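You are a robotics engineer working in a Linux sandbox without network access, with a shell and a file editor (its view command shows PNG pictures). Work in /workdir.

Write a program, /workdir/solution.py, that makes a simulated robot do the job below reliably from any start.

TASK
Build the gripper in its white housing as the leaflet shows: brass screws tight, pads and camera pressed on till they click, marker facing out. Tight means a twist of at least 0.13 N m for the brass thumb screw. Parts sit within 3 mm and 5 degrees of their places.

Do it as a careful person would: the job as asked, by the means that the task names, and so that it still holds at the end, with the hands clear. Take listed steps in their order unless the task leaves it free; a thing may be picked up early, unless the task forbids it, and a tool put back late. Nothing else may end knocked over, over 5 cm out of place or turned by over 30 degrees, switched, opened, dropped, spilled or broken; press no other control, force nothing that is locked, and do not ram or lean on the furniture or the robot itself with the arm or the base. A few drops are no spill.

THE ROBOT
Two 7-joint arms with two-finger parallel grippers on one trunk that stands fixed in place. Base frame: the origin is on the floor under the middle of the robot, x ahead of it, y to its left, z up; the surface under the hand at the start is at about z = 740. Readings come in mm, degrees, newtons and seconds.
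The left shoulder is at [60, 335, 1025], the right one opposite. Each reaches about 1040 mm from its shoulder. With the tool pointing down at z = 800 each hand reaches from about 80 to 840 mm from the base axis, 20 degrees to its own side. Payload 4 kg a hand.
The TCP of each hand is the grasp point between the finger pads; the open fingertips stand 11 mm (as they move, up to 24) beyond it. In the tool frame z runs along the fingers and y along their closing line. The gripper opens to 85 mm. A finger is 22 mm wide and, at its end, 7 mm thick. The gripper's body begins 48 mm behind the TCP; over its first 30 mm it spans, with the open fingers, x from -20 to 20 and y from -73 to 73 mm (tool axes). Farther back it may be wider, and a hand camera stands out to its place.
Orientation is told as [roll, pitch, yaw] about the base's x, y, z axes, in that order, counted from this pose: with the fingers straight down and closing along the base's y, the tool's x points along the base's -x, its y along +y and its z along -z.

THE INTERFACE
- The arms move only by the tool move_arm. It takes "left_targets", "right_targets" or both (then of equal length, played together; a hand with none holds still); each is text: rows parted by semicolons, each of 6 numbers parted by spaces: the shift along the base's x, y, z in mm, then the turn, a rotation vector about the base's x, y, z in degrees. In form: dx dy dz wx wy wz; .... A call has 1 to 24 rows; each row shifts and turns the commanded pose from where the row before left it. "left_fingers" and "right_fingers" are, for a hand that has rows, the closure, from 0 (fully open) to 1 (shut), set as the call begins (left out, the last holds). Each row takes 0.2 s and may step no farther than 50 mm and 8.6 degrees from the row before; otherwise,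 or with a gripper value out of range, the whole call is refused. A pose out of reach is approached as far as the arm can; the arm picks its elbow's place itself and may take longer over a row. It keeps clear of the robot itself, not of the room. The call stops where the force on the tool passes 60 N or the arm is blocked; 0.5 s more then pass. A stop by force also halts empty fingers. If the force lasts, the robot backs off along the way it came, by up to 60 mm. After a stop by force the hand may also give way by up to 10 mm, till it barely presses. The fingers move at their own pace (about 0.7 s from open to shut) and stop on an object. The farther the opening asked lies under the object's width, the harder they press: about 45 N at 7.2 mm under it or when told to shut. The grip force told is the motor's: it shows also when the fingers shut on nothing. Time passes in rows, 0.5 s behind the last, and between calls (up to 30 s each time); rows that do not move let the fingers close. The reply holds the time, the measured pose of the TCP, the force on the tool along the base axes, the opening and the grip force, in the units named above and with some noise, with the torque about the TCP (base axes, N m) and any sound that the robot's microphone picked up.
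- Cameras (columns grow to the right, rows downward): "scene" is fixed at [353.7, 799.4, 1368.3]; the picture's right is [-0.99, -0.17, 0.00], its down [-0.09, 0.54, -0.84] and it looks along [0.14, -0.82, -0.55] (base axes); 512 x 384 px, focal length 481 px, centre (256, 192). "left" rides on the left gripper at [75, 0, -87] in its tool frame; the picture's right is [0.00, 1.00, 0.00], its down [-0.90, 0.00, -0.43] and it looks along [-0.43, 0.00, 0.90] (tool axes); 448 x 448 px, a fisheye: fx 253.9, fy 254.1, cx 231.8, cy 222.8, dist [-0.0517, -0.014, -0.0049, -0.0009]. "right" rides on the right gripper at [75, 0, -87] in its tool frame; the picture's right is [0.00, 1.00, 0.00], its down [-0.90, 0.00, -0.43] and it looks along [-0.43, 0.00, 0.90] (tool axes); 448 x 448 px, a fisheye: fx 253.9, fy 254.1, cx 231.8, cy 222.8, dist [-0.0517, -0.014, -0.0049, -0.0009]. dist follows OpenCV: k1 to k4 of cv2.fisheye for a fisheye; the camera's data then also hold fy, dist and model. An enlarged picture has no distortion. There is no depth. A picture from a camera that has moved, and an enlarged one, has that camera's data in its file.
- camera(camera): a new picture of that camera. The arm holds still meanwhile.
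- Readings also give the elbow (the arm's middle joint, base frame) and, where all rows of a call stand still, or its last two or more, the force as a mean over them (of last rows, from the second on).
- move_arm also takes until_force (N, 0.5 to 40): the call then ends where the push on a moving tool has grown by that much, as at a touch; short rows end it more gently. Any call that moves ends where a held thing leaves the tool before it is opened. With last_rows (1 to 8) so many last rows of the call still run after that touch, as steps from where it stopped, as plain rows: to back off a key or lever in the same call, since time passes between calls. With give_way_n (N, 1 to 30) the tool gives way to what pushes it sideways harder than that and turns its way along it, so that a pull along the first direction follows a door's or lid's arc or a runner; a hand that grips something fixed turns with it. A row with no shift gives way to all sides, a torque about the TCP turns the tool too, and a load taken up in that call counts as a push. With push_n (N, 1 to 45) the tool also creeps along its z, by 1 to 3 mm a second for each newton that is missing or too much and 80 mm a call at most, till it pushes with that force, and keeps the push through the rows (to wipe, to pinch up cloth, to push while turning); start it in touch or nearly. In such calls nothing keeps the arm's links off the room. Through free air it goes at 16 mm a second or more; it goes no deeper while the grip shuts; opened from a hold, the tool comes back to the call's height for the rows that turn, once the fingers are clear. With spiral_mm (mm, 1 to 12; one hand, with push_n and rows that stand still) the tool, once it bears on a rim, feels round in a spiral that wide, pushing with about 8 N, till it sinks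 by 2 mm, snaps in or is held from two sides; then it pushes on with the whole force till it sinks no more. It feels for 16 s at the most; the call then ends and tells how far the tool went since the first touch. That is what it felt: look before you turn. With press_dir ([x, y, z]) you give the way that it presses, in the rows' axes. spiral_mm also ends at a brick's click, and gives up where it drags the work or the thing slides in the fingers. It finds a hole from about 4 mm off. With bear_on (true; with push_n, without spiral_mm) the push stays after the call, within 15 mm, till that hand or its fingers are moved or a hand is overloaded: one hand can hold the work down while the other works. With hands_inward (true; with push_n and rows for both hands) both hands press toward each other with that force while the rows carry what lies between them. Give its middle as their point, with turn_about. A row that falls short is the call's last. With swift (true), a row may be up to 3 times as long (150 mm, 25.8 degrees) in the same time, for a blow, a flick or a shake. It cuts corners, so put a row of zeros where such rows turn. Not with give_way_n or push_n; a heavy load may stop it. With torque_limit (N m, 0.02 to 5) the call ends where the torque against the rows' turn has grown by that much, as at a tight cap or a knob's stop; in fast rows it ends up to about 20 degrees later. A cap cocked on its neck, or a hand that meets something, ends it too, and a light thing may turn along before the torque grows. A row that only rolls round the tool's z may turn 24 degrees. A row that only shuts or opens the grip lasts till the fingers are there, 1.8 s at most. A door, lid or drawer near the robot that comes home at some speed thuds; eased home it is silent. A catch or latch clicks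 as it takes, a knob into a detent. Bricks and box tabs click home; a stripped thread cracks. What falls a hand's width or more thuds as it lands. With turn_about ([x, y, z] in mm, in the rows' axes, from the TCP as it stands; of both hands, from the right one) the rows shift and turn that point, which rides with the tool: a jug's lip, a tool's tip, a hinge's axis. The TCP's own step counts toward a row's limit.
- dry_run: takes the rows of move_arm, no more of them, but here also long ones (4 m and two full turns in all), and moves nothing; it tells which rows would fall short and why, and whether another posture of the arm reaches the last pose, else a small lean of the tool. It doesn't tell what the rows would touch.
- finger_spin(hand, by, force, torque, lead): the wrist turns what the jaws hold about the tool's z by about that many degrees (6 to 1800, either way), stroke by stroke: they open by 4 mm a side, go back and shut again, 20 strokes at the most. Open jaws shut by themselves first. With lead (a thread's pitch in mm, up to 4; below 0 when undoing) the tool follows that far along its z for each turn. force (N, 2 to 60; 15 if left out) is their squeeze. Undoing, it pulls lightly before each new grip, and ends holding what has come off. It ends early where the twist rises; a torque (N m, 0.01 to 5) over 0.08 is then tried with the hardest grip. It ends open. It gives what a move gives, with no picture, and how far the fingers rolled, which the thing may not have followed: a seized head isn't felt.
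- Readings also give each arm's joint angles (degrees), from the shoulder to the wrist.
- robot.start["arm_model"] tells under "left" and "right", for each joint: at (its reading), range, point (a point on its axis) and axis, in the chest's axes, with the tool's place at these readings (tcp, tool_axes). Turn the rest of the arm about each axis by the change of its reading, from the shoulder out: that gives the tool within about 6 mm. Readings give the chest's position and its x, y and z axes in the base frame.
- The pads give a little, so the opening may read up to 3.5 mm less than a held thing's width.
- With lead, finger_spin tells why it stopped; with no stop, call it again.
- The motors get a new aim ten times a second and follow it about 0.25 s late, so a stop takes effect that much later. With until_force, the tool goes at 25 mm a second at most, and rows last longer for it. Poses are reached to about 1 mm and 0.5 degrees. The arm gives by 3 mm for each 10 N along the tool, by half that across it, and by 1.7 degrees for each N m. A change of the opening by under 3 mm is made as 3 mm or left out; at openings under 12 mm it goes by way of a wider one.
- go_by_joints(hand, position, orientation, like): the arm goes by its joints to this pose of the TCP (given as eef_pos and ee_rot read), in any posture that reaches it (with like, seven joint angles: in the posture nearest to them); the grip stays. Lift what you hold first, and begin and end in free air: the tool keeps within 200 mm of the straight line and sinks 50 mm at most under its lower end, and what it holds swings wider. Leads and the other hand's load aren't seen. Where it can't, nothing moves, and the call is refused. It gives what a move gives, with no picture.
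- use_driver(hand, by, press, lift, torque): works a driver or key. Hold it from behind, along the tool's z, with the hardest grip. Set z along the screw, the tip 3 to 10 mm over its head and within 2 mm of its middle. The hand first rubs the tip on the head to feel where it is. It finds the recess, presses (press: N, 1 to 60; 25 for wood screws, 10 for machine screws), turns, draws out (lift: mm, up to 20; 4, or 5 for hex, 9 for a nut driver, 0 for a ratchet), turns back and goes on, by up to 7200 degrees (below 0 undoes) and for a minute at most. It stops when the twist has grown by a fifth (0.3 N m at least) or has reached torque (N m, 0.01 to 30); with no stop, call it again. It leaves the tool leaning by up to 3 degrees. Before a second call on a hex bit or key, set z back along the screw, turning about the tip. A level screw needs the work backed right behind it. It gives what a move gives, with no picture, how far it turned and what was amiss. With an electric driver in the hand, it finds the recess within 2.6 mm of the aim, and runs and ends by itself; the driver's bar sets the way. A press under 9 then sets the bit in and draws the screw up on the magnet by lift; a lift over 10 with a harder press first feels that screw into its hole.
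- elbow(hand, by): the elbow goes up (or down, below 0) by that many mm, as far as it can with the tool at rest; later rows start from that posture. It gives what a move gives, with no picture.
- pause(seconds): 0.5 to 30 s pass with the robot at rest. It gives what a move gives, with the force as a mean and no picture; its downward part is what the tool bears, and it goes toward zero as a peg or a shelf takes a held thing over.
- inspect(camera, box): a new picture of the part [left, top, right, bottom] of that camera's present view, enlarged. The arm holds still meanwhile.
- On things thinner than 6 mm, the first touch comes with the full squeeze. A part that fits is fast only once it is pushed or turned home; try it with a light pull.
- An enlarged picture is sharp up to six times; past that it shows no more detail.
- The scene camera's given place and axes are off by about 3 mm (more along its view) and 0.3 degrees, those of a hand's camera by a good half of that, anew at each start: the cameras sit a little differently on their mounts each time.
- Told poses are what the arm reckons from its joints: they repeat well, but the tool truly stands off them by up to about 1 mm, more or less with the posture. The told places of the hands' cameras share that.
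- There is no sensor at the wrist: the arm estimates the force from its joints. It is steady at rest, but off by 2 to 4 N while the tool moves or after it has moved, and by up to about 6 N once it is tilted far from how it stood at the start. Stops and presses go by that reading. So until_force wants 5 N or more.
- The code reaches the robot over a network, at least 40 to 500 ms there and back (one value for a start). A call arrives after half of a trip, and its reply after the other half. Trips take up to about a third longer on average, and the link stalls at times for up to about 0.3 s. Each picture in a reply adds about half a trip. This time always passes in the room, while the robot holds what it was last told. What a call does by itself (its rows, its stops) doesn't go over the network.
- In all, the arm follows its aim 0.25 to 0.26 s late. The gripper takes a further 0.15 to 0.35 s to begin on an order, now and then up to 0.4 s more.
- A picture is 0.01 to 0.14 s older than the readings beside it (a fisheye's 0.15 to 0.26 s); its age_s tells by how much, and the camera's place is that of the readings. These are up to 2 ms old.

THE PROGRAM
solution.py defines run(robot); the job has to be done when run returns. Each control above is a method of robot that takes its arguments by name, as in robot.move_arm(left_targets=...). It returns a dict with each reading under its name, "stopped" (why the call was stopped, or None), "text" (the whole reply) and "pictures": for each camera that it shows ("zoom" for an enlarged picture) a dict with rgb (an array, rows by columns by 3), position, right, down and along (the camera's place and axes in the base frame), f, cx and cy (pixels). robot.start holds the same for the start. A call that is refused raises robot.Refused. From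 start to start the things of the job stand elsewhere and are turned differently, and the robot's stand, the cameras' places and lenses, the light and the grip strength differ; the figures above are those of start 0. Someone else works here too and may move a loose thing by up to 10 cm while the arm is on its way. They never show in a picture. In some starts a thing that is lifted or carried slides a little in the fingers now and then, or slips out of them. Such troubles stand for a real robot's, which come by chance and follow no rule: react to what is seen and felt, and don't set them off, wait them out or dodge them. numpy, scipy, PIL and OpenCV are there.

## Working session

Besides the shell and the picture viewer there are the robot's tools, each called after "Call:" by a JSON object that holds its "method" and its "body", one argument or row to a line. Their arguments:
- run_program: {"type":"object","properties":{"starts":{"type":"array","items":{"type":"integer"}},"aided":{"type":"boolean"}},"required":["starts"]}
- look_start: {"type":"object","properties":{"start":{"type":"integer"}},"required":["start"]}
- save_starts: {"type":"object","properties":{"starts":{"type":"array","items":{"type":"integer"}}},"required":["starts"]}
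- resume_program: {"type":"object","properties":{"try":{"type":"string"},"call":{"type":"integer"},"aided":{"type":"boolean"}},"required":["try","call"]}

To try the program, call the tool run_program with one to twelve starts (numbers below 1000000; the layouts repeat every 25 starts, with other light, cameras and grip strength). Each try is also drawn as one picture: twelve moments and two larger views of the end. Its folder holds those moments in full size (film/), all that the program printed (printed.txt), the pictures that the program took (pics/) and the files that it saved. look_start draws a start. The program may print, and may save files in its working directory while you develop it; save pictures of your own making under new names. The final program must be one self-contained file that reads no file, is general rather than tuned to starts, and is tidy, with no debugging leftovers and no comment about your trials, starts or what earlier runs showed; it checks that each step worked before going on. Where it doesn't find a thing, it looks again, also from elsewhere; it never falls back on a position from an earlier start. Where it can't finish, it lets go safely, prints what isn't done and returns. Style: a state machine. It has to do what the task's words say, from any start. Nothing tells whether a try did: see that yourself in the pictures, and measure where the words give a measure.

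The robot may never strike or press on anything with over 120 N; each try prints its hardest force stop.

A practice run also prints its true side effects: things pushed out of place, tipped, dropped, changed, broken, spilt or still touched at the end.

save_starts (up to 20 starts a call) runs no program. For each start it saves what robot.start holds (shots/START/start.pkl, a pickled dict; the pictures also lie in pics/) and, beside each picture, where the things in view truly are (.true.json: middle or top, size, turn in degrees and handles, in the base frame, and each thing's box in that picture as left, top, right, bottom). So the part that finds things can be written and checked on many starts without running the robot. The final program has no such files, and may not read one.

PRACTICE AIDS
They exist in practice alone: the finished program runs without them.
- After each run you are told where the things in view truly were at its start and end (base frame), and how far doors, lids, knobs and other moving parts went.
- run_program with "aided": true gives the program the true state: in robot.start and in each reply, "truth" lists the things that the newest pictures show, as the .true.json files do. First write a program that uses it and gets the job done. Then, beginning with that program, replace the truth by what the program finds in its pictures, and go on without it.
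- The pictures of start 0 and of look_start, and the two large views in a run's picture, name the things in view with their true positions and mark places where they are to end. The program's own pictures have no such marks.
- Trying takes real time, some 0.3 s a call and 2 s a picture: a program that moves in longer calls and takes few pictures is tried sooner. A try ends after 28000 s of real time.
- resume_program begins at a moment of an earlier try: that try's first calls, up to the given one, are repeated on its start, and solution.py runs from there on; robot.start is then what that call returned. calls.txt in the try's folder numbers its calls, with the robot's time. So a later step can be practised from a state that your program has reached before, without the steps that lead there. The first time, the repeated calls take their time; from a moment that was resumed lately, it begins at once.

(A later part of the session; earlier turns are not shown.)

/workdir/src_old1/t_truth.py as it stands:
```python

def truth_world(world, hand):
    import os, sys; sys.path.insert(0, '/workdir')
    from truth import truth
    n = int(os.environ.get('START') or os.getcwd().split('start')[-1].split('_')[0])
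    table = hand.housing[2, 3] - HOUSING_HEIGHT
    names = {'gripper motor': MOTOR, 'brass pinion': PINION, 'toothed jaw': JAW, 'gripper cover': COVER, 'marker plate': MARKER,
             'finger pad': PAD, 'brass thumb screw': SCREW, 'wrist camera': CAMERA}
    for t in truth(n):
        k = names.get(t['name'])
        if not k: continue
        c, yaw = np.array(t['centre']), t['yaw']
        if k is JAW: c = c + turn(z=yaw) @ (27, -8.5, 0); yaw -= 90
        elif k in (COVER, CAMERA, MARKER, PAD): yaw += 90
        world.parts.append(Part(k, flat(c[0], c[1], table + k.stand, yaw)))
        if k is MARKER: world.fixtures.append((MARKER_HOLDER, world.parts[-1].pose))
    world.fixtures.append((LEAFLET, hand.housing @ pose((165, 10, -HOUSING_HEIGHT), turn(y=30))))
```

```bash
cd /workdir && cat src/e_world.py
```

```text
# ----------------------------------------------------------------------------------------------
# The parts of the kit, how they are gripped and where they go; all in the housing's frame.
# ----------------------------------------------------------------------------------------------

@dataclass(frozen=True, eq=False)
class Kind:
    name: str
    shape: Shape
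    period: float           # it looks the same after this turn about its z; 0 if it is round
    ways: tuple             # (yaw of the tool, width) for each way to grip it
    grip_z: float           # the middle of the grip
    tip_z: float            # the fingertips stay above this
    seats: tuple            # (x, y, z, yaw)
    mouth: float            # the height of its origin when it begins to go in
    slack: float            # this far above its seat it is past all that could catch it
    stand: float = 0.0      # how high above the mat it is laid out
    slides: tuple = (0, -4, 4, -7, 7)    # how far from its middle it may be gripped
    lean: float = 35.0      # how far the tool may lean about the closing line

    @property
    def height(self):
        return self.shape.skin[:, 2].max()

    @property
    def radius(self):
        return np.linalg.norm(self.shape.skin[:, :2], axis=1).max()

    def alike(self, T):
        """All poses that show the part as T does."""
        return [T @ flat(0, 0, 0, yaw) for yaw in np.arange(0, 360, self.period or 15)]


def all_round(width):
    return tuple((yaw, width) for yaw in range(0, 360, 15))


def across_y(width):
    return (0, width), (180, width)


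def across_x(width):
    return (90, width), (270, width)


MOTOR = Kind("motor", motor_shape(), 90, across_x(8) + across_y(8), 43, 34.5,
             ((0, 0, FLOOR - 32, 0),), mouth=FLOOR, slack=5, lean=28)
PINION = Kind("pinion", pinion_shape(), 30, all_round(16), 17, 12,
              ((0, 0, FLOOR, 0),), mouth=6.5, slack=2.5, lean=28)
JAW = Kind("jaw", jaw_shape(), 360, across_y(8), 54, 42,
           ((0, POST_Y, FLOOR, 0), (0, -POST_Y, FLOOR, 180)), mouth=0, slack=2.5)
COVER = Kind("cover", cover_shape(), 180, across_x(58), 3, 0.4,
             ((0, 0, 0, 0),), mouth=POST_TOP, slack=1.6, stand=12, slides=(0, -20, 20, -65, 65), lean=14)
SCREW = Kind("screw", screw_shape(), 0, all_round(18), 21, 14,
             ((0, SCREW_Y, -1, 0), (0, -SCREW_Y, -1, 0)), mouth=5, slack=3, lean=28)
PAD = Kind("pad", pad_shape(), 180, across_x(22.5) + across_y(14.5), 15, 7,
           ((0, POST_Y, 37.5, 0), (0, -POST_Y, 37.5, 0)), mouth=POST_TOP, slack=6, slides=(0, -5, 5, -10, 10))
CAMERA = Kind("camera", camera_shape(), 180, across_y(42), 19, 12,
              ((TRAY_X, 0, -12.5, 0),), mouth=-8, slack=3)
MARKER = Kind("marker plate", marker_shape(), 360, across_x(8), 55, 48,
              ((SLOT_X, 0, -34.5, 0),), mouth=-24, slack=3, stand=4, lean=28)
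ORDER = (MOTOR, PINION, JAW, JAW, COVER, SCREW, SCREW, PAD, PAD, CAMERA, MARKER)
LEAST_ROOM = 1.8
HOUSING, LEAFLET, MARKER_HOLDER = housing_shape(), leaflet_shape(), marker_holder_shape()
ORIGIN = np.eye(4)


@dataclass(eq=False)
class Part:
    kind: Kind
    pose: np.ndarray
    seated: bool = False
    fast: bool = False      # seated, tightened or pressed home where it needs that, and checked

    @property
    def solids(self):
        return placed(self.kind.shape.solids, self.pose)


@dataclass
class Plan:
    hand: Hand
    grip: np.ndarray        # the tool's pose in the part's frame
    width: float
    goal: np.ndarray        # where the part goes: a seat, or a place on the mat for a change of grip
    cost: float
    detour: float = 0.0     # how far to the side the hand comes down, to get under an overhang

    @property
    def open_to_take(self):
        return min(self.width + 11, FULL_OPENING)

    @property
    def open_to_leave(self):
        return self.width + 7


def on_table(T):
    return T[2, 3] < TABLE + 20


def clear_height(kind, goal):
    """The height of the part's origin at which it hovers over its goal."""
    return goal[2, 3] + 22 if on_table(goal) else max(kind.mouth, 0) + 18


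@functools.lru_cache(maxsize=None)
def grips(kind):
    """Every way of holding the part: the tool's poses in the part's frame, the widths and the costs."""
    found = []
    leans = [k * lean for lean in (3.5, 7, 10.5, 14, 21, 28, 35, 45) if lean <= kind.lean for k in SIDES]
    for (yaw, width), slide, lean in itertools.product(kind.ways, kind.slides, [0] + leans):
        rotation = turn(z=yaw) @ turn(y=lean) @ DOWN
        angle = np.radians(abs(lean))
        beyond = (kind.grip_z - kind.tip_z - 11 * np.sin(angle)) / np.cos(angle)
        middle = turn(z=yaw) @ (slide, 0, kind.grip_z)
        found.append((pose(middle + (beyond - tip_reach(width)) * rotation[:, 2], rotation), width,
                      abs(lean) / 7 + (lean / 14) ** 2 + 3 * abs(slide) / max(kind.slides)))
    return tuple(np.array(column) for column in zip(*found))


def way_out(take, detour, height):
    """Poses from the grip on a loose part, first aside between the fingers' planes and then up."""
    aside = nudged(take, shift(*(detour * unit(take[:2, 0])), 2))
    return ([aside] if detour else []) + [raised(aside, height)]


class World:
    """What is known of the things on the table."""

    def __init__(self):
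        self.parts, self.fixtures = [], {HOUSING: ORIGIN}
        self.mat = MatMap()

    def solids(self, *without):
        return joined([placed(shape.solids, T) for shape, T in self.fixtures.items() if shape not in without]
                      + [part.solids for part in self.parts if part not in without])

    def loose(self, kind):
        return [part for part in self.parts if part.kind is kind and not part.seated]

    def seated(self, kind):
        return [part for part in self.parts if part.kind is kind and part.seated]

    def missing(self):
        kinds = list(ORDER)
        for part in self.parts:
            kinds.remove(part.kind)
        return kinds

    def free_seats(self, kind):
        seats = [flat(*seat) for seat in kind.seats]
        seats = [T for T in seats if all(norm(T[:2, 3] - part.pose[:2, 3]) > 20 for part in self.seated(kind))]
        return [T for seat in seats for T in kind.alike(seat)]

    def room_to_take(self, part, plan, solids):
        """How clear the hand stays on its way to the part, and the detour that this needs."""
        take, skin = part.pose @ plan.grip, gripper_skin(round(plan.open_to_take))
        if not on_table(part.pose):
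            skin = gripper_skin(round(plan.open_to_leave))
            return min(gap(apply(raised(take, height), skin), solids) for height in (0, 20, 50)) + LEAST_ROOM, 0.0
        at_grip = gap(apply(take, skin), solids)
        if at_grip < LEAST_ROOM:
            return at_grip, 0.0
        load = apply(inv(plan.grip), part.kind.shape.skin)
        for detour in np.sign(take[:2, 0] @ take[:2, 3]) * np.array([0, 12, 24, 40]):
            way = [way_out(take, detour, height)[-1] for height in (0, 12, 25, 40, 60, 80)]
            way.append(way_out(take, detour / 2, 0)[-1])
            room = min(gap(apply(T, skin), solids) for T in way)
            if room > min(at_grip - 0.5, 6) and all(gap(apply(T, load), HOUSING.solids) > 2.5 for T in way[1:-1]):
                return min(room, at_grip), detour
        return 0.0, 0.0

    def clutter(self, take, opening):
        """The share of the fingertips that would come down low where no bare mat was seen."""
        points = apply(take, gripper_skin(round(opening)))
        low = points[points[:, 2] < TABLE + 17]
        return 1 - self.mat.bare(low).mean() if len(low) else 0.0

    def plan(self, part, hands, goals):
        """The cheapest way to take the part to one of the goals without a change of grip, or None."""
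        poses, widths, costs = grips(part.kind)
        take, above = part.pose @ poses, pose(UP) - ORIGIN
        leave = np.array(goals)[:, None] @ poses
        lifts = np.array([clear_height(part.kind, T) - T[2, 3] + 7 for T in goals])[:, None, None, None]
        totals = np.array([costs + np.maximum(hand.strain(take), hand.strain(take + 45 * above))
                           + np.maximum(hand.strain(leave), hand.strain(leave + lifts * above)) for hand in hands])
        solids = self.solids(part)
        best, rooms = None, {}
        for h, s, g in zip(*np.unravel_index(np.argsort(totals, axis=None), totals.shape)):
            if totals[h, s, g] >= (best.cost if best else np.inf):
                break
            plan = Plan(hands[h], poses[g], widths[g], goals[s], totals[h, s, g])
            if g not in rooms:
                rooms[g] = *self.room_to_take(part, plan, solids), self.clutter(take[g], plan.open_to_take)
            room, plan.detour, clutter = rooms[g]
            plan.cost += max(10 - room, 0) ** 2 / 10 + abs(plan.detour) / 10 + 3 * clutter
            if room >= LEAST_ROOM and (not best or plan.cost < best.cost):
                skin = apply(leave[s, g], gripper_skin(round(plan.open_to_leave)))
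                room = min(gap(skin + height * UP, solids) for height in (0, 20, 50))
                plan.cost += max(3 - room, 0)
                if room > 0.2 and (not best or plan.cost < best.cost):
                    best = plan
        return best

    def free_spots(self, part):
        """Places on the bare mat with room all round the part, those between the robot and the housing first."""
        spots = grid((100, 25), (250, 25), (0, 1)) + (-140, 0, TABLE)
        round_it = table_grid(part.kind.radius + 20, 4)
        round_it = round_it[np.linalg.norm(round_it, axis=1) < part.kind.radius + 20]
        solids = self.solids(part)
        spots = [spot for spot in spots if self.mat.bare(spot + round_it).mean() > 0.97
                 and min(gap(spot + round_it + height * UP, solids) for height in (5, 45)) > 15]
        return sorted(spots, key=lambda spot: norm(spot[:2] - (-140, 0)))

    def plan_relay(self, part, hands):
        """A way to set the part down where another grip, or the other hand, can take it to its seat."""
        others = World()
        others.parts, others.fixtures, others.mat = [p for p in self.parts if p is not part], self.fixtures, self.mat
        seats, best = self.free_seats(part.kind), None
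        for k, spot in enumerate(self.free_spots(part)):
            for yaw in np.arange(0, 360, 30):
                first = self.plan(part, hands, [flat(*spot, yaw)])
                second = first and others.plan(Part(part.kind, first.goal), hands, seats)
                if second:
                    first.cost += second.cost
                    best = first if not best or first.cost < best.cost else best
            if best and (best.cost < 6 or k > 8):
                break
        return best

    def route(self, hand, goal, held=None, in_hand=None, opening=None):
        """Poses to the goal: up, across at the least height that is clear, and down."""
        solids = self.solids(held)
        skin = gripper_skin(round(max(hand.opening, opening or 0)))
        if held:
            skin = np.r_[skin, apply(in_hand, held.kind.shape.skin)]
        step = 25.0 if held else 45.0
        start = hand.aim
        straight = hand.between(start, goal, 8.0)
        if len(straight) < 12 and all(gap(apply(T, skin), solids) > 9 for T in [start] + straight):
            return hand.between(start, goal, step)
        for rise in range(0, 260, 15):
            height = max(start[2, 3], goal[2, 3]) + rise
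            up, over = (hand.within_reach(raised(T, height - T[2, 3])) for T in (start, goal))
            across = [apply(T, skin) for T in [up] + hand.between(up, over, 12.0)]
            if all(points[:, 2].min() > TABLE + 25 and gap(points, solids) > 11 for points in across):
                poses = []
                for A, B in ((start, up), (up, over), (over, goal)):
                    if norm(step_between(A, B)) > 0.01:
                        poses += hand.between(A, B, step) + [B, B]
                return poses[:-2] or [goal]
        raise Trouble("there is no clear way to the goal")

    def travel(self, hand, goal, held=None, in_hand=None, opening=None):
        hand.follow(self.route(hand, goal, held, in_hand, opening), opening)
```

```bash
cd /workdir && cat src/f_calib.py src/g_search.py
```

```text
# ----------------------------------------------------------------------------------------------
# Finding the housing, and with it how each camera truly sits on its hand.
# ----------------------------------------------------------------------------------------------

WORK_AREA = ((630, 0), (630, 170), (630, -170), (480, 0), (480, 250), (480, -250))
MAT_HEIGHT = 740.0
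HOUSING_CORNERS = np.array(list(itertools.product(span(29), span(82), (0, -20))), float)


def find_housing(hand):
    """Looks down on the work area, from one place after another."""
    height = MAT_HEIGHT - TABLE
    for x, y in WORK_AREA:
        point = np.array([x, y, height])
        hand.go(hand.vantage(point, 380), 45.0)
        view = hand.look(point, 230)
        scans = [scan(view, HOUSING, [flat(*blob, yaw) for yaw in range(-20, 21, 4)], table_grid(40, 2.5), grain=2)
                 for blob in blobs(view, LIGHT, height, 40)]
        fits = [fit(view, HOUSING, T, T, (5, 5, 5, 0.5, 0.5, 3), reach=4)
                for _, T in sorted(scans, key=lambda result: -result[0])[:4]]
        best = max(fits, key=lambda found: found.support * min(found.count, 150), default=None)
        if best and best.support > 0.78 and best.count > 120:
            return best.pose
    raise Trouble("the housing is nowhere in sight")


def calibrate(hand, housing):
    """Sets the hand's camera mount and its own reckoning of the housing, from views all round."""
    sightings = []
    for winding, lean in ((180, 13), (250, 0), (300, 22), (180, 32), (60, 22), (110, 0)):
        hand.go(hand.vantage(housing[:3, 3], 235, winding, lean), 45.0)
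        view = hand.look(apply(housing, HOUSING_CORNERS), 14)
        _, T = scan(view, HOUSING, [housing], grid((10, 1), (10, 1), (0, 1)), grain=1)
        T = fit(view, HOUSING, T, T, (5, 5, 5, 1, 1, 1), reach=3).pose
        found = fit(view, HOUSING, T, T, (5, 5, 5, 1, 1, 1), reach=1)
        if found.support > 0.7:
            sightings.append((view.tool, apply(inv(view.camera) @ found.pose, HOUSING_CORNERS)))
    if len(sightings) < 4:
        raise Trouble(f"the {hand.side} camera does not show the housing well")

    def misses(steps):
        mount, T = nudged(hand.told_mount, steps[:6]), nudged(housing, steps[6:])
        rows = [steps[:6] / (2, 2, 2, 0.25, 0.25, 0.25), nudged(housing, steps[6:])[:2, 2] / np.radians(0.1)]
        for tool, seen in sightings:
            reckoned = apply(inv(tool @ mount) @ T, HOUSING_CORNERS)
            rows.append((reckoned[:, :2] / reckoned[:, 2:] * seen[:, 2:] - seen[:, :2]).ravel() / 0.4)
        return np.concatenate(rows)

    solution = least_squares(misses, np.zeros(12))
    hand.mount = nudged(hand.told_mount, solution.x[:6])
    hand.adopt(nudged(housing, solution.x[6:]))
    D('mount', solution.x[:6], 'rms', 0.4 * np.sqrt(np.mean(solution.fun[8:] ** 2)), 'housing', hand.frame[:3, 3], yaw_of(hand.frame), tilt_of(hand.frame))


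# ----------------------------------------------------------------------------------------------
# Searching pictures of the table for the leaflet and the loose parts.
# ----------------------------------------------------------------------------------------------

ON_TABLE = (3, 3, 0.15, 0.05, 0.05, 5)
KIT_AREA = np.array([(-400, -400), (260, 400)])
# The colour of the patch that gives a part away, where on the part it is, and how long.
CLUES = {MOTOR: (LIGHT, (0, 0, 32), 28), PINION: (BRASS, (0, 0, 14), 24), JAW: (LIGHT, (-19, -27, 10), 62),
         COVER: (DARK, (0, 0, 5), 150), SCREW: (BRASS, (0, 0, 24), 18), PAD: (ORANGE, (0, 0, 16), 22),
         CAMERA: (DARK, (0, 0, 18), 42), MARKER: (LIGHT, (0, 0, 50), 56)}


def good_merit(kind):
    """The marker plate's plain outline fits other things rather well, so more is asked of it."""
    return 0.76 if kind is MARKER else 0.66


def find_leaflet(mat):
    """Its lower edge is where a stretch of the right width hides the mat from every view."""
    along = np.linspace(-LEAFLET_HALF + 6, LEAFLET_HALF - 6, 18)
    inside = [(5, y, 0) for y in along] + [(x, y, 0) for x in (12, 22, 32) for y in along[[0, -1]]]
    outside = [(-5, y, 0) for y in along] + [(x, y * 1.06, 0) for x in (6, 14, 22) for y in along[[0, -1]]]
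    shifts = grid((90, 2), (200, 4), (0, 1)) + (180, 0, TABLE)
    best = 0.0, None
    for yaw in range(-16, 17):
        bare, hid = (mat.bare(shifts[:, None] + points @ turn(z=yaw).T).mean(axis=1) for points in (outside, inside))
        k = (bare - hid).argmax()
        if bare[k] - hid[k] > best[0]:
            best = bare[k] - hid[k], pose(shifts[k], turn(y=LEAFLET_LEAN, z=yaw))
    D('leaflet', best[0], best[1][:3, 3], yaw_of(best[1]))
    return best[1] if best[0] > 0.6 else None


def hunches(view, kind, solids):
    """Poses on the table at which the kind of part may stand in this view."""
    colour, spot, length = CLUES[kind]
    turns = np.arange(0, kind.period or 1, min(300 / length, kind.period / 5) or 1)
    for blob in blobs(view, colour, TABLE + kind.stand + spot[2], min(length, 30 + length / 5)):
        if (KIT_AREA[0] < blob[:2]).all() and (blob[:2] < KIT_AREA[1]).all() and view.shows(blob[None], solids)[0]:
            starts = [flat(*(blob - turn(z=yaw) @ spot), yaw) for yaw in turns]
            score, T = scan(view, kind.shape, starts, table_grid(0.45 * length, 1 + length / 100), solids, grain=1.0)
            if score > 0.6:
                yield T


def merit(view, kind, T, solids):
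    """How well the view bears out the part at about T, and the pose that it fits there."""
    found = fit(view, kind.shape, T, T, ON_TABLE, solids, reach=2.0)
    score, _ = scan(view, kind.shape, [found.pose], table_grid(0), solids)
    return (score + found.support) / 2, found.pose


def verdict(views, kind, T, solids):
    """The same over all the views that show the place; None if none does."""
    merits = [merit(view, kind, T, solids) for view in views if view.shows(apply(T, kind.shape.skin), solids).mean() > 0.7]
    if merits:
        best, T = max(merits, key=lambda pair: pair[0])
        return (best + np.median([worth for worth, _ in merits])) / 2, T


def find_parts(world, views):
    """Adds the missing parts that the views show; the plainer shapes come later and take what is left."""
    for kind in dict.fromkeys(world.missing()):
        solids, tried, candidates = world.solids(), [], []
        for view in views:
            for T in hunches(view, kind, solids):
                if all(norm(step_between(A, B) / (3, 3, 3, 7, 7, 7)) > 1 for A in kind.alike(T) for B in tried):
                    tried.append(T)
                    candidates.append(verdict(views, kind, merit(view, kind, T, solids)[1], solids))
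        for worth, T in sorted(filter(None, candidates), key=lambda pair: -pair[0]):
            clear = gap(apply(T, kind.shape.skin), world.solids(MARKER_HOLDER)) > -1
            D('cand', kind.name, worth, T[:2, 3], yaw_of(T), clear, kind in world.missing())
            if worth > good_merit(kind) and clear and kind in world.missing():
                world.parts.append(Part(kind, T))
                if kind is MARKER:
                    world.fixtures[MARKER_HOLDER] = T


def print_is_on_front(view, T, solids):
    """Whether the marker plate at T has its print on its -x face; a print has a black frame inside a white rim."""
    face = np.sign(apply(inv(T), view.eye)[0])
    sides = [(k, along) for k in SIDES for along in np.linspace(-0.6, 0.6, 9)] + [(along, 1) for along in (-0.5, 0, 0.5)]
    frame, rim = (apply(T, [(4.2 * face, size * y, MARKER_MIDDLE + size * z) for y, z in sides])
                  for size in (MARKER_HALF - 2.5, MARKER_HALF + 2.5))
    seen = view.shows(frame, solids) & view.shows(rim, solids)
    if seen.sum() < 8:
        raise Trouble("the marker plate's face is not in sight")
    frame, rim = (view.smooth[tuple(np.round(view.project(points[seen])).astype(int).T[::-1])].mean(axis=1)
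                  for points in (frame, rim))
    D('print', face, np.median(frame / rim))
    return (np.median(frame / rim) < 0.6) == (face < 0)
```

```bash
cd /workdir && cat src/h_job.py
```

```text
# ----------------------------------------------------------------------------------------------
# The job, as a state machine: each state is a method that returns the next state.
# ----------------------------------------------------------------------------------------------

TILES = [(x, y) for y, xs in ((230, (-200, -45, 110)), (80, (110, -45, -200))) for x in xs]
ANCHORS = {PINION: MOTOR, SCREW: COVER, PAD: JAW}
MOST_TROUBLES = 25
STROKE = 110.0
SCREW_HOME = -5.5


def corners(shape, T):
    return apply(T, list(itertools.product(*zip(shape.skin.min(axis=0), shape.skin.max(axis=0)))))


def yawed(T, angles):
    return [T @ flat(0, 0, 0, angle) for angle in angles]


def stray(kind, A, B):
    """The farthest that any point of the part lies apart in these two poses."""
    return np.linalg.norm(apply(A, kind.shape.skin) - apply(B, kind.shape.skin), axis=1).max()


class Job:
    def __init__(self, robot):
        self.robot = robot
        self.hands = [Hand(robot, "right"), Hand(robot, "left")]
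        self.hand = self.hands[0]
        self.world = World()
        self.part = self.plan = None
        self.in_hand = None         # the held part's pose in the tool's frame
        self.goal = None            # the plan's goal, as the latest look has corrected it
        self.last_seen = None       # where a part that has gone astray was last known to be
        self.surveys = self.troubles = self.tries = 0
        self.given_up = False

    def run(self, state=None):
        state = state or self.prepare
        while state:
            ON_STATE(self, state)
            try:
                state = state()
            except (Trouble, self.robot.Refused) as trouble:
                self.complain(trouble)
                state = {self.prepare: self.give_up, self.give_up: None}.get(state, self.recover)
            if self.troubles > MOST_TROUBLES and not self.given_up:
                state = self.give_up

    def complain(self, trouble):
        print(trouble)
        self.troubles += 1

    # Getting to know the table

    def prepare(self):
        for hand in self.hands:
            hand.go_home_by_joints()
        housing = find_housing(self.hands[0])
        for hand in self.hands:
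            calibrate(hand, housing)
            hand.go(hand.home, 45.0)
        return self.survey

    def use(self, hand):
        """One hand works at a time, and the other waits at its home."""
        for other in self.hands:
            if other is not hand and norm(step_between(other.aim, other.home)) > 10:
                self.world.travel(other, other.home)
        self.hand = hand
        return hand

    def look_down(self, x, y, winding=180.0):
        point = np.array([x, y, TABLE + 18])
        hand = self.use(min(self.hands, key=lambda one: norm(point - one.shoulder) - 60 * (one is self.hand)))
        self.world.travel(hand, hand.vantage(point, 310, winding), opening=FULL_OPENING)
        view = hand.look(point, 125)
        self.world.mat.add(view)
        return view

    def survey(self):
        """Looks over the whole table, each time from other places."""
        if self.surveys == 4:
            print("not found:", ", ".join(kind.name for kind in self.world.missing()))
            return self.give_up
        winding, stretch = ((180, 1.0), (240, 1.25), (120, 1.1), (180, 0.8))[self.surveys]
        self.surveys += 1
        views = [self.look_down(min(x * stretch, 130), side * y * stretch, winding) for side in SIDES for x, y in TILES]
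        if LEAFLET not in self.world.fixtures and (leaflet := find_leaflet(self.world.mat)) is not None:
            self.world.fixtures[LEAFLET] = leaflet
        self.review(views)
        return self.choose

    def review(self, views):
        """Forgets the loose parts that the views show to be gone, and adds the missing ones that they show."""
        for part in [part for part in self.world.parts if not part.seated]:
            seen = verdict(views, part.kind, part.pose, self.world.solids(part))
            if seen and seen[0] < good_merit(part.kind) - 0.08:
                D('gone', part.kind.name, seen[0])
                self.world.parts.remove(part)
        find_parts(self.world, views)
        SHOW_WORLD(self)

    def search(self):
        """Looks for a part round the place where it was last known to be."""
        x, y = self.last_seen[:2]
        self.last_seen, count, views = None, len(self.world.missing()), []
        for dx, dy, winding in ((0, 0, 180), (-70, 0, 240), (0, 90, 120), (0, -90, 240), (70, 0, 120)):
            views.append(self.look_down(min(x + dx, 130), y + dy, winding))
            if len(views) > 1:
                self.review(views)
                if len(self.world.missing()) < count:
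                    break
        return self.choose

    def lose(self, where):
        self.world.parts.remove(self.part)
        self.part, self.in_hand, self.last_seen = None, None, where
        return self.search

    # Fetching a part

    def choose(self):
        """The next part by the leaflet, and the hand and the grip for it."""
        world = self.world
        done = sum(part.fast for part in world.parts)
        if done == len(ORDER):
            return self.finish
        kind = ORDER[done]
        if not world.loose(kind):
            return self.survey
        for planner in (lambda part: world.plan(part, self.hands, world.free_seats(kind)),
                        lambda part: world.plan_relay(part, self.hands)):
            options = [(plan, part) for part in world.loose(kind) if (plan := planner(part))]
            if options:
                self.plan, self.part = min(options, key=lambda option: option[0].cost)
                D('plan', kind.name, self.plan.hand.side, self.plan.cost, self.plan.detour, self.plan.goal[:3, 3], yaw_of(self.plan.goal), 'lean', 180 - tilt_of(self.plan.grip))
                return self.approach
        print(f"there is no way to take the {kind.name} to its place")
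        return self.give_up

    def hover(self, tool, back, height, aside=(0,), opening=None):
        """Goes to a pose above this one from which the camera shows what lies under the fingers."""
        hand, solids = self.hand, self.world.solids()
        skin = gripper_skin(round(opening or hand.opening))
        for rise, side in itertools.product(range(height, height + 120, 10), aside):
            wanted = nudged(tool, shift(*(side * unit(tool[:2, 1]) - back * unit(tool[:2, 0])), rise))
            goal = hand.within_reach(wanted)
            if gap(apply(goal, skin), solids) > 12 and (len(aside) == 1 or norm(goal - wanted) < 15):
                return self.world.travel(hand, goal, opening=opening)
        raise Trouble("there is no room for a close look")

    def print_faces_out(self, T, tool):
        front = -75 * np.sign(tool[:2, 1] @ T[:2, 0])
        self.hover(tool, 35, 70, aside=(front, -front))
        view = self.hand.look(corners(MARKER.shape, T), 6)
        return print_is_on_front(view, T, self.world.solids(self.part))

    def approach(self):
        """Looks at the part from close by; someone may have moved it."""
        part, plan, kind = self.part, self.plan, self.part.kind
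        hand = self.use(plan.hand)
        self.hover(part.pose @ plan.grip, 35, 50, opening=plan.open_to_take)
        view = hand.look(corners(kind.shape, part.pose), 14)
        others = self.world.solids(part)
        score, T = scan(view, kind.shape, yawed(part.pose, range(-9, 10, 3)), table_grid(6, 0.5), others, grain=0.4)
        found = fit(view, kind.shape, T, T, ON_TABLE, others, reach=1.0)
        D('close look', score, found.support, found.count, found.colour, step_between(part.pose, found.pose)[[0, 1, 5]])
        SHOW(view, [(kind.shape, found.pose)], others)
        if score + found.support < 1.1:
            self.complain(f"the {kind.name} is not where it was")
            return self.lose(part.pose[:3, 3])
        moved = stray(kind, part.pose, found.pose)
        part.pose = found.pose
        if kind is MARKER and not self.print_faces_out(part.pose, part.pose @ plan.grip):
            part.pose = part.pose @ flat(0, 0, 0, 180)
            self.complain("the marker's print is on its other face")
            return self.choose
        return self.grasp if moved < 4 else self.choose

    def grasp(self):
        hand, part, plan, kind = self.hand, self.part, self.plan, self.part.kind
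        take = part.pose @ plan.grip
        *aside, above = way_out(take, plan.detour, kind.height - kind.tip_z + 6)
        opening = plan.open_to_take if on_table(part.pose) else plan.open_to_leave
        self.world.travel(hand, above, opening=opening)
        for goal in aside + [take]:
            hand.go(goal, 4.0, until_force=7)
        hand.set_opening(0)
        if not self.grips_part():
            raise Trouble(f"the {kind.name} is not between the fingers")
        view = hand.look(corners(kind.shape, part.pose), 4)
        others = self.world.solids(part)
        found = fit(view, kind.shape, part.pose, part.pose, (1, 1, 0.15, 0.3, 0.3, 2), others, reach=1.2)
        self.in_hand, self.tries = inv(view.tool) @ found.pose, 0
        D('gripped', hand.opening, hand.squeeze, found.support, found.count, step_between(part.pose, found.pose))
        SHOW(view, [(kind.shape, found.pose)], others)
        return self.carry

    def grips_part(self):
        return abs(self.hand.opening - self.plan.width + 1) < 3

    def tool_for(self, T, height=None):
        """The tool pose that puts the held part at T, or straight above it."""
        return (T if height is None else raised(T, height - T[2, 3])) @ inv(self.in_hand)

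    @property
    def held(self):
        return self.hand.tool @ self.in_hand

    def carry(self):
        hand, part, plan = self.hand, self.part, self.plan
        for goal in way_out(hand.aim, plan.detour, clear_height(part.kind, part.pose) - part.pose[2, 3]):
            hand.go(goal, 6.0)
        self.world.travel(hand, self.tool_for(plan.goal, clear_height(part.kind, plan.goal)), part, self.in_hand)
        return self.align

    # Putting it in

    def follow_slide(self):
        """Looks at the part in the fingers, and takes into account how it has slid: mostly straight down."""
        hand, kind = self.hand, self.part.kind
        view = hand.look(corners(kind.shape, self.held), 8)
        before, axes = view.tool @ self.in_hand, view.tool[:3, :3]
        spin = 3 if self.plan.width < 20 and kind in (MOTOR, PINION) else 0.1
        _, T = scan(view, kind.shape, [before], grid((0, 1), (0, 1), (6, 0.25)) - 3 * UP, grain=0.3)
        found = max((fit(view, kind.shape, start, before, (0.02, 0.02, 3, 0.05, 0.05, spin), reach=0.8)
                     for start in (before, T)), key=lambda one: one.support)
        starts = [view.tool @ pose(rotation=turn(y=angle)) @ self.in_hand for angle in np.arange(-15, 15.1, 1.5)]
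        _, T = scan(view, kind.shape, starts, grid((8, 0.5), (0, 1), (8, 0.5)) @ axes.T, grain=0.3)
        free = fit(view, kind.shape, T, before, (3, 0.4, 3, 0.4, 3, 0.6), axes=axes, reach=1.0)
        D('in hand', found.support, found.count, step_between(before, found.pose)[[2, 5]], 'free', free.support, step_between(self.in_hand, inv(view.tool) @ free.pose))
        if free.support > found.support + 0.15 and (kind.radius > 20 or found.support < 0.28):
            found = free
        SHOW(view, [(kind.shape, found.pose)])
        self.in_hand = inv(view.tool) @ found.pose
        return stray(kind, before, found.pose)

    def sight_seat(self, T, anchor, load=NOTHING):
        """The pose T, corrected by a look at what it sits on: the seated part 'anchor', or else the housing."""
        kind = self.part.kind
        view = self.hand.look((*T[:2, 3], kind.mouth if kind is PAD else min(kind.mouth, 0)), 45)
        shape, place = (anchor.kind.shape, anchor.pose) if anchor else (HOUSING, ORIGIN)
        others = joined([load, self.world.solids(self.part, anchor or HOUSING)])
        found = fit(view, shape, place, place, (0.7, 0.7, 0.1, 0.03, 0.03, 0.2), others, reach=1.2)
        D('anchor', found.support, found.count, step_between(place, found.pose)[[0, 1, 5]])
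        SHOW(view, [(shape, found.pose)], others)
        return found.pose @ inv(place) @ T if found.count > 35 and found.support > 0.55 else T

    def align(self):
        """Checks how the part lies in the fingers, and where its seat is from here."""
        hand, plan, kind = self.hand, self.plan, self.part.kind
        hand.rest()
        if not self.grips_part():
            raise Trouble(f"the {kind.name} has slipped")
        if self.follow_slide() > 3:
            hand.go(self.tool_for(plan.goal, clear_height(kind, plan.goal)), 5.0)
        self.goal = plan.goal
        if on_table(plan.goal):
            return self.set_down
        anchor = min(self.world.seated(ANCHORS.get(kind)), default=None,
                     key=lambda other: norm(other.pose[:2, 3] - plan.goal[:2, 3]))
        self.goal = self.sight_seat(plan.goal, anchor, placed(kind.shape.solids, self.held))
        return self.insert

    def shortfall(self):
        return self.held[2, 3] - self.goal[2, 3]

    def insert(self):
        """Lowers the part into its seat; where it catches, feels round for the way in."""
        hand, kind = self.hand, self.part.kind
        hand.snapped = False
        hand.go(self.tool_for(self.goal, kind.mouth + 3), 5.0, until_force=7)
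        hand.lower(self.shortfall() + 3)
        D('lowered', step_between(self.goal, self.held), hand.force)
        if kind is PAD and kind.slack < self.shortfall() < kind.mouth - self.goal[2, 3] - 2:
            hand.lower(self.shortfall() + 5, force=12)
            D('pushed on', step_between(self.goal, self.held), hand.force)
        if self.shortfall() > kind.slack:
            hand.push(10, spiral_mm=3)
            D('felt', step_between(self.goal, self.held), hand.force)
        if self.shortfall() > kind.slack:
            raise Trouble(f"the {kind.name} does not go in")
        return self.release

    def set_down(self):
        self.hand.go(self.tool_for(self.goal, self.goal[2, 3] + 6), 4.0, until_force=7)
        self.hand.lower(9)
        return self.release

    def release(self):
        hand, part, plan = self.hand, self.part, self.plan
        part.pose, part.seated, self.in_hand = plan.goal, not on_table(plan.goal), None
        pressing = hand.force[2] > 7
        hand.set_opening(plan.open_to_leave)
        if pressing:
            hand.ease_off()
        hand.rise(part.kind.height - part.kind.tip_z + 12)
        self.tries = 0
        return self.check if part.seated else self.choose

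    def check(self):
        """Looks whether the part sits in its place."""
        hand, part, kind = self.use(self.plan.hand), self.part, self.part.kind
        self.hover(part.pose @ self.plan.grip, 25, 45)
        view = hand.look(corners(kind.shape, part.pose), 14)
        others = self.world.solids(part)
        score, T = scan(view, kind.shape, yawed(part.pose, range(-8, 9, 2)), table_grid(7, 0.5), others, grain=0.4)
        found = fit(view, kind.shape, T, T, ON_TABLE, others, reach=1.0)
        off = step_between(part.pose, found.pose)
        D('seated', score, found.support, found.count, off[[0, 1, 5]])
        SHOW(view, [(kind.shape, found.pose)], others)
        if score + found.support < 1.05:
            self.complain(f"the {kind.name} is not seen in its place")
            return self.lose(part.pose[:3, 3])
        if norm(off[:2]) > 2.8 or (kind.period > 30 and abs(off[5]) > 4.5):
            _, T = scan(view, kind.shape, [part.pose], grid((1, 0.5), (1, 0.5), (8, 0.5)) + 8 * UP, others, grain=0.4)
            high = fit(view, kind.shape, T, T, (1, 1, 1, 2, 2, 3), others, reach=1.2)
            part.pose, part.seated = max(found, high, key=lambda one: one.support).pose, False
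            self.complain(f"the {kind.name} sits badly")
            return self.choose
        if kind is MARKER and not self.print_faces_out(part.pose, part.pose @ self.plan.grip):
            part.pose, part.seated = part.pose @ flat(0, 0, 0, 180), False
            self.complain("the marker faces inward")
            return self.choose
        if kind is SCREW:
            return self.tighten
        if kind in (PAD, CAMERA) and not hand.snapped:
            return self.press
        part.fast = True
        return self.choose

    # Making it fast

    def press(self):
        """Presses with the fingertips, on the camera to either side of its lenses, until the part clicks."""
        hand, part, kind = self.hand, self.part, self.part.kind
        opening = 35 if kind is CAMERA else 0
        rotation = (part.pose @ self.plan.grip)[:3, :3]
        lowest_edge = -11 * np.clip(rotation[2, 0] / 0.05, -1, 1)
        top = pose(part.pose[:3, 3] + kind.height * UP - rotation @ (lowest_edge, 0, tip_reach(opening)), rotation)
        self.world.travel(hand, raised(top, 22), opening=opening)
        hand.set_opening(opening)
        hand.go(raised(top, 9), 5.0)
        hand.lower(14)
        for force in (20, 28, 36):
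            hand.push(force)
            D('pushed', force, hand.snapped, hand.tool[2, 3] - top[2, 3])
            if hand.snapped:
                break
        hand.ease_off()
        hand.rise(12)
        if not hand.snapped:
            raise Trouble(f"the {kind.name} has not clicked")
        return self.check

    def tighten(self):
        """Runs the screw down in strokes that stay clear of the jaw's post, and tries the twist."""
        part = self.part
        middles = [pose((*part.pose[:2, 3], 11.5 + tip_reach(18)), tool_rotation(yaw)) for yaw in (90, 270)]
        options = [(hand, [T @ flat(0, 0, 0, k * STROKE / 2) for k in SIDES]) for hand in self.hands for T in middles]
        hand, (start, end) = min(options, key=lambda option: option[0].strain(np.array(option[1])).max())
        if np.isinf(hand.strain(np.array([start, end])).max()):
            print("the screw can't be reached from straight above")
            return self.give_up
        self.use(hand)
        self.world.travel(hand, hand.within_reach(raised(start, 24)), opening=27)
        hand.go(start, 4.0, until_force=7)
        forward = np.array([0, 0, -1.0, 0, 0, -STROKE]) / 5
        for strokes in (22, 3, 3, 4, 6):
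            log = []
            for _ in range(strokes):
                hand.play([STILL] * 4 + [forward] * 5, 0)
                log.append('%.1f' % hand.opening)
                if abs(hand.opening - 17.5) > 2.5:
                    raise Trouble("the screw's head is not between the fingers")
                hand.play([STILL] * 4 + [-forward] * 5, 25)
            hand.go(start @ flat(0, 0, 0, 30))
            reply = hand.call("finger_spin", hand=hand.side, by=40, force=60, torque=0.14)
            D('strokes', ' '.join(log), step_between(start, hand.tool)[:3])
            hand.aim = hand.tool.copy()
            hand.go(start, opening=25)
            if "twist" in reply["text"]:
                break
        else:
            raise Trouble("the screw does not get tight")
        hand.rise(24)
        self.hover(start, 45, 45)
        seat = self.sight_seat(part.pose, self.world.seated(COVER)[0], part.solids)
        view = hand.look(corners(SCREW.shape, seat), 8)
        _, T = scan(view, SCREW.shape, [seat], grid((0, 1), (0, 1), (7, 0.25)), self.world.solids(part), grain=0.3)
        D('screw down', _, T[2, 3])
        SHOW(view, [(SCREW.shape, T)])
        if T[2, 3] > SCREW_HOME + 2.5:
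            raise Trouble("the screw is not all the way down")
        part.pose, part.fast = raised(part.pose, SCREW_HOME - part.pose[2, 3]), True
        return self.choose

    # When a step has gone wrong, and at the end

    def get_clear(self):
        hand = self.hand
        hand.rest()
        if hand.force[2] > 7:
            hand.ease_off()
        hand.aim = hand.tool.copy()

    def recover(self):
        """Backs off from whatever went wrong, and picks the job up again from what the hand has."""
        hand, part = self.hand, self.part
        self.get_clear()
        self.tries += 1
        if self.in_hand is not None and self.grips_part():
            hand.rise(max(clear_height(part.kind, self.plan.goal) - self.held[2, 3], 5) if not on_table(self.held) else 22)
            self.world.travel(hand, self.tool_for(self.plan.goal, clear_height(part.kind, self.plan.goal)), part, self.in_hand)
            return self.align
        if self.in_hand is not None:
            where = self.held[:3, 3]
            if norm(where[:2] - self.plan.goal[:2, 3]) < 6:
                return self.release
            hand.rise(30)
            return self.lose(where)
        if hand.squeeze > 2:
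            hand.set_opening(hand.opening + 8)
        hand.rise(40)
        return self.check if part and part.seated and not part.fast else self.choose

    def give_up(self):
        """Puts down what is held, draws the hands back and tells what is left to do."""
        self.given_up = True
        done = sum(part.fast for part in self.world.parts)
        print("not done:", ", ".join(kind.name for kind in ORDER[done:]))
        hand = self.hand
        self.get_clear()
        if self.in_hand is not None and self.grips_part():
            for spot in self.world.free_spots(self.part):
                goal = self.tool_for(flat(*spot, yaw_of(self.held)))
                if np.isfinite(hand.strain(goal)):
                    self.world.travel(hand, raised(goal, 12), self.part, self.in_hand)
                    break
            hand.lower(45)
        hand.set_opening(min(hand.opening + 8, FULL_OPENING))
        hand.rise(50)
        return self.finish if self.surveys else None

    def finish(self):
        for hand in self.hands:
            self.world.travel(hand, hand.home)


def run(robot):
    Job(robot).run()
```

```bash
cd /workdir && cat dev.py x.py ed.py mv.py src/t_truth.py; ls; ls runs; ls runs/022_start2
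```

```text
# ======================= DEV HARNESS =======================
import pickle as _pk, time as _time, os as _os, io as _io
class Stop(BaseException): pass
class Recorder:
    def __init__(s,robot,base=0,replay=None):
        s._r=robot; s.Refused=getattr(robot,'Refused',Exception); s.log=[]; s.base=base; s.replay=replay
        s.start=replay[0] if replay else robot.start
    @property
    def n(s): return s.base+len(s.log)
    def __getattr__(s,name):
        def f(**k):
            if s.replay:
                i=s.n-s.replay[2]
                if i>=len(s.replay[1]): raise Stop()
                nm,kk,r=s.replay[1][i]
                if nm!=name: print(f'replay diverged at call {s.n+1}: {nm} vs {name}'); raise Stop()
            else: r=getattr(s._r,name)(**k)
            s.log.append((name,k,r))
            if 'truth' in r: s.truth=r['truth']
            if VERBOSE and name not in('inspect','pause','go_by_joints'):
                tail=[l for l in r['text'].split('\n') if not l.startswith(('left_','right_','chest','clock','left joints','right joints'))]
                h='left' if ('left_targets' in k or k.get('hand')=='left') else 'right'
                t=' | '.join(tail).replace('the force on the tool changed by as much as was asked; the commanded pose now lies on the row\'s line, as far along as the tool got','touch')
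                if (tail and not t.endswith('touch')) or name!='move_arm': LOG('   [%d]'%s.n,name[:6],{a:b for a,b in k.items() if 'targets' not in a},r.get(h+'_eef_pos'),r.get(h+'_force'),r.get(h+'_opening'),t[:330])
            return r
        return f
VERBOSE=True; REC=None; RESUME=None; SNAPS={}; QUIET=('cand','STATE')
def D(*a):
    if a[0] not in QUIET: LOG('(%d)'%REC.n,*[np.round(x,2) if isinstance(x,(np.ndarray,float)) else x for x in a])
_print=print; TO_SCREEN=False
def LOG(*a):
    if TO_SCREEN or REC.replay: _print(*a)
    else:
        with open('log.txt','a') as f: _print(*a,file=f)
def print(*a):
    _print('(%d)'%REC.n,*a)
    if not(TO_SCREEN or REC.replay): LOG('(%d) !!'%REC.n,*a)
def SHOW(view,things,others=None):
    im=cv2.resize(view.rgb,None,fx=2,fy=2,interpolation=cv2.INTER_CUBIC)
    for shape,T in things:
        pts,_=view.edges(shape,T,NOTHING if others is None else others)
        for u,v in view.project(apply(T,pts))*2+0.5: cv2.circle(im,(int(u*8),int(v*8)),14,(255,0,255),-1,cv2.LINE_AA,3)
    _os.makedirs('ov',exist_ok=True); cv2.imwrite('ov/%03d.jpg'%REC.n,im[...,::-1])
def HOOK(job): pass
def SHOW_WORLD(job):
    try: P=truth_parts(job.hands[0].frame)
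    except Exception: P=[]
    o=[]
    for p in job.world.parts:
        if p.seated: continue
        d=min([norm(q.pose[:2,3]-p.pose[:2,3]) for q in P if q.kind is p.kind],default=-1)
        o.append('%s %.0f,%.0f%s'%(p.kind.name[:3],p.pose[0,3],p.pose[1,3],' (off %.0f)'%d if d>3 else ''))
    D('world',' | '.join(o),'missing',[k.name for k in job.world.missing()])
np.set_printoptions(precision=2,suppress=True,linewidth=170)
def _named(): return {k:v for k,v in globals().items() if isinstance(v,(Kind,Shape)) and k.isupper()}
def _dump(job):
    ids={id(v):k for k,v in _named().items()}; ids[id(REC)]='REC'
    class P(_pk.Pickler):
        def persistent_id(s,o):
            if isinstance(o,type) and globals().get(o.__name__) is o: return o.__name__
            return ids.get(id(o))
    b=_io.BytesIO(); P(b).dump(job.__dict__); return b.getvalue()
def _load(b):
    class U(_pk.Unpickler):
        def persistent_load(s,k): return globals()[k]
    return U(_io.BytesIO(b)).load()
def ON_STATE(job,state):
    SNAPS.setdefault(REC.n,[]).append((state.__name__,_dump(job)))
    D('STATE',state.__name__,job.part.kind.name if job.part else '')
def run(robot,replay=None):
    global REC
    t=_time.time(); c=_time.process_time()
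    REC=Recorder(robot,RESUME[1] if RESUME else 0,replay)
    try:
        if RESUME:
            snaps=_pk.load(open(f'/workdir/runs/{RESUME[0]}/snaps.pkl','rb'))[RESUME[1]]
            name,b=[s for s in snaps if len(RESUME)<3 or s[0]==RESUME[2]][0]
            job=Job.__new__(Job); job.__dict__.update(FRESH()); job.__dict__.update(_load(b)); job.robot=REC; job.run(getattr(job,name))
        else: Job(REC).run()
    except Stop: print('STOP')
    finally:
        if not replay:
            _pk.dump((REC.start,REC.log,REC.base),open('rec.pkl','wb')); _pk.dump(SNAPS,open('snaps.pkl','wb'))
        print('real %.0f s, cpu %.0f s'%(_time.time()-t,_time.process_time()-c))
def FRESH(): return {'given_up':False}
_f=Job.finish
def finish(job):
    if 'truth' in REC.start:
        job.look_down(0,0); LOG([t for t in REC.log[-1][2].get('truth',[]) if 'screw' in str(t) or 'pad' in str(t)])
    return _f(job)
Job.finish=finish
def sub(p,pairs):
    p=p if '.' in p else [f'/workdir/src/{f}' for f in __import__('os').listdir('/workdir/src') if f.startswith(p+'_')][0]
    s=open(p).read()
    for a,b in pairs:
        if isinstance(a,tuple):
            assert s.count(a[0])==1,(p,a[0],s.count(a[0])); i=s.index(a[0]); j=s.index(a[1],i+1) if a[1] else len(s); s=s[:i]+b+s[j:]
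        else:
            assert s.count(a)==1,(p,a,s.count(a)); s=s.replace(a,b)
    open(p,'w').write(s)
"""mv.py run cols scale n1 n2 ... : montage of overlays (or raw zoom pictures with an r prefix)"""
import sys,pickle,os,cv2
from mont import mont
run=sys.argv[1]; R=None; F=[]
for a in sys.argv[4:]:
    f=f'runs/{run}/ov/{int(a.lstrip("r")):03d}.jpg'
    if a[0]=='r' or not os.path.exists(f):
        R=R or pickle.load(open(f'runs/{run}/rec.pkl','rb')); n=int(a.lstrip('r')); f=f'my/r{n}.png'
        cv2.imwrite(f,cv2.resize(R[1][n-1-R[2]][2]['pictures']['zoom']['rgb'],None,fx=2,fy=2,interpolation=cv2.INTER_CUBIC)[...,::-1])
    F.append(f)
mont(F,'my/m.png',int(sys.argv[2]),float(sys.argv[3]))


def truth_parts(frame, n=None):
    import os, sys; sys.path.insert(0, '/workdir')
    from truth import truth
    n = int(os.environ.get('START') or os.getcwd().split('start')[-1].split('_')[0]) if n is None else n
    names = {'gripper motor': MOTOR, 'brass pinion': PINION, 'toothed jaw': JAW, 'gripper cover': COVER, 'marker plate': MARKER,
             'finger pad': PAD, 'brass thumb screw': SCREW, 'wrist camera': CAMERA}
    out = []
    for t in truth(n):
        k = names.get(t['name'])
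        if not k: continue
        c, yaw = np.array(t['centre']), t['yaw']
        if k is JAW: c = c + turn(z=yaw) @ (27, -8.5, 0); yaw -= 90
        elif k in (COVER, CAMERA, MARKER, PAD): yaw += 90
        T = inv(frame) @ flat(c[0], c[1], 740, yaw)
        out.append(Part(k, flat(T[0, 3], T[1, 3], TABLE + k.stand, yaw_of(T))))
    return out
__pycache__
cal1.py
cal2.py
cal3.py
cal4.py
cmp.py
common.py
dev.py
ed.py
fitlib.py
geo1.py
geo2.py
geo3.py
mk.sh
mont.py
mv.py
my
off.py
pics
replay.py
runs
shots
solution.py
src
src_old1
start0
t1.py
t2.py
t3.py
t4.py
t_plan.py
tools.py
truth.py
x.py
002_start0
003_start0
004_start0
005_start0
006_start0
007_start0
008_start0
009_start0
009_start1
010_start0
010_start1
010_start10
010_start11
010_start2
010_start3
010_start4
010_start5
010_start6
010_start7
010_start8
010_start9
011_start7
012_start7
013_start7
014_start7
015_start7
016_start7
017_start7
018_start7
019_start7
020_start7
021_start0
021_start1
022_start2
calls.txt
film
film.png
log.txt
ov
pics
printed.txt
rec.pkl
snaps.pkl
solution.py
```

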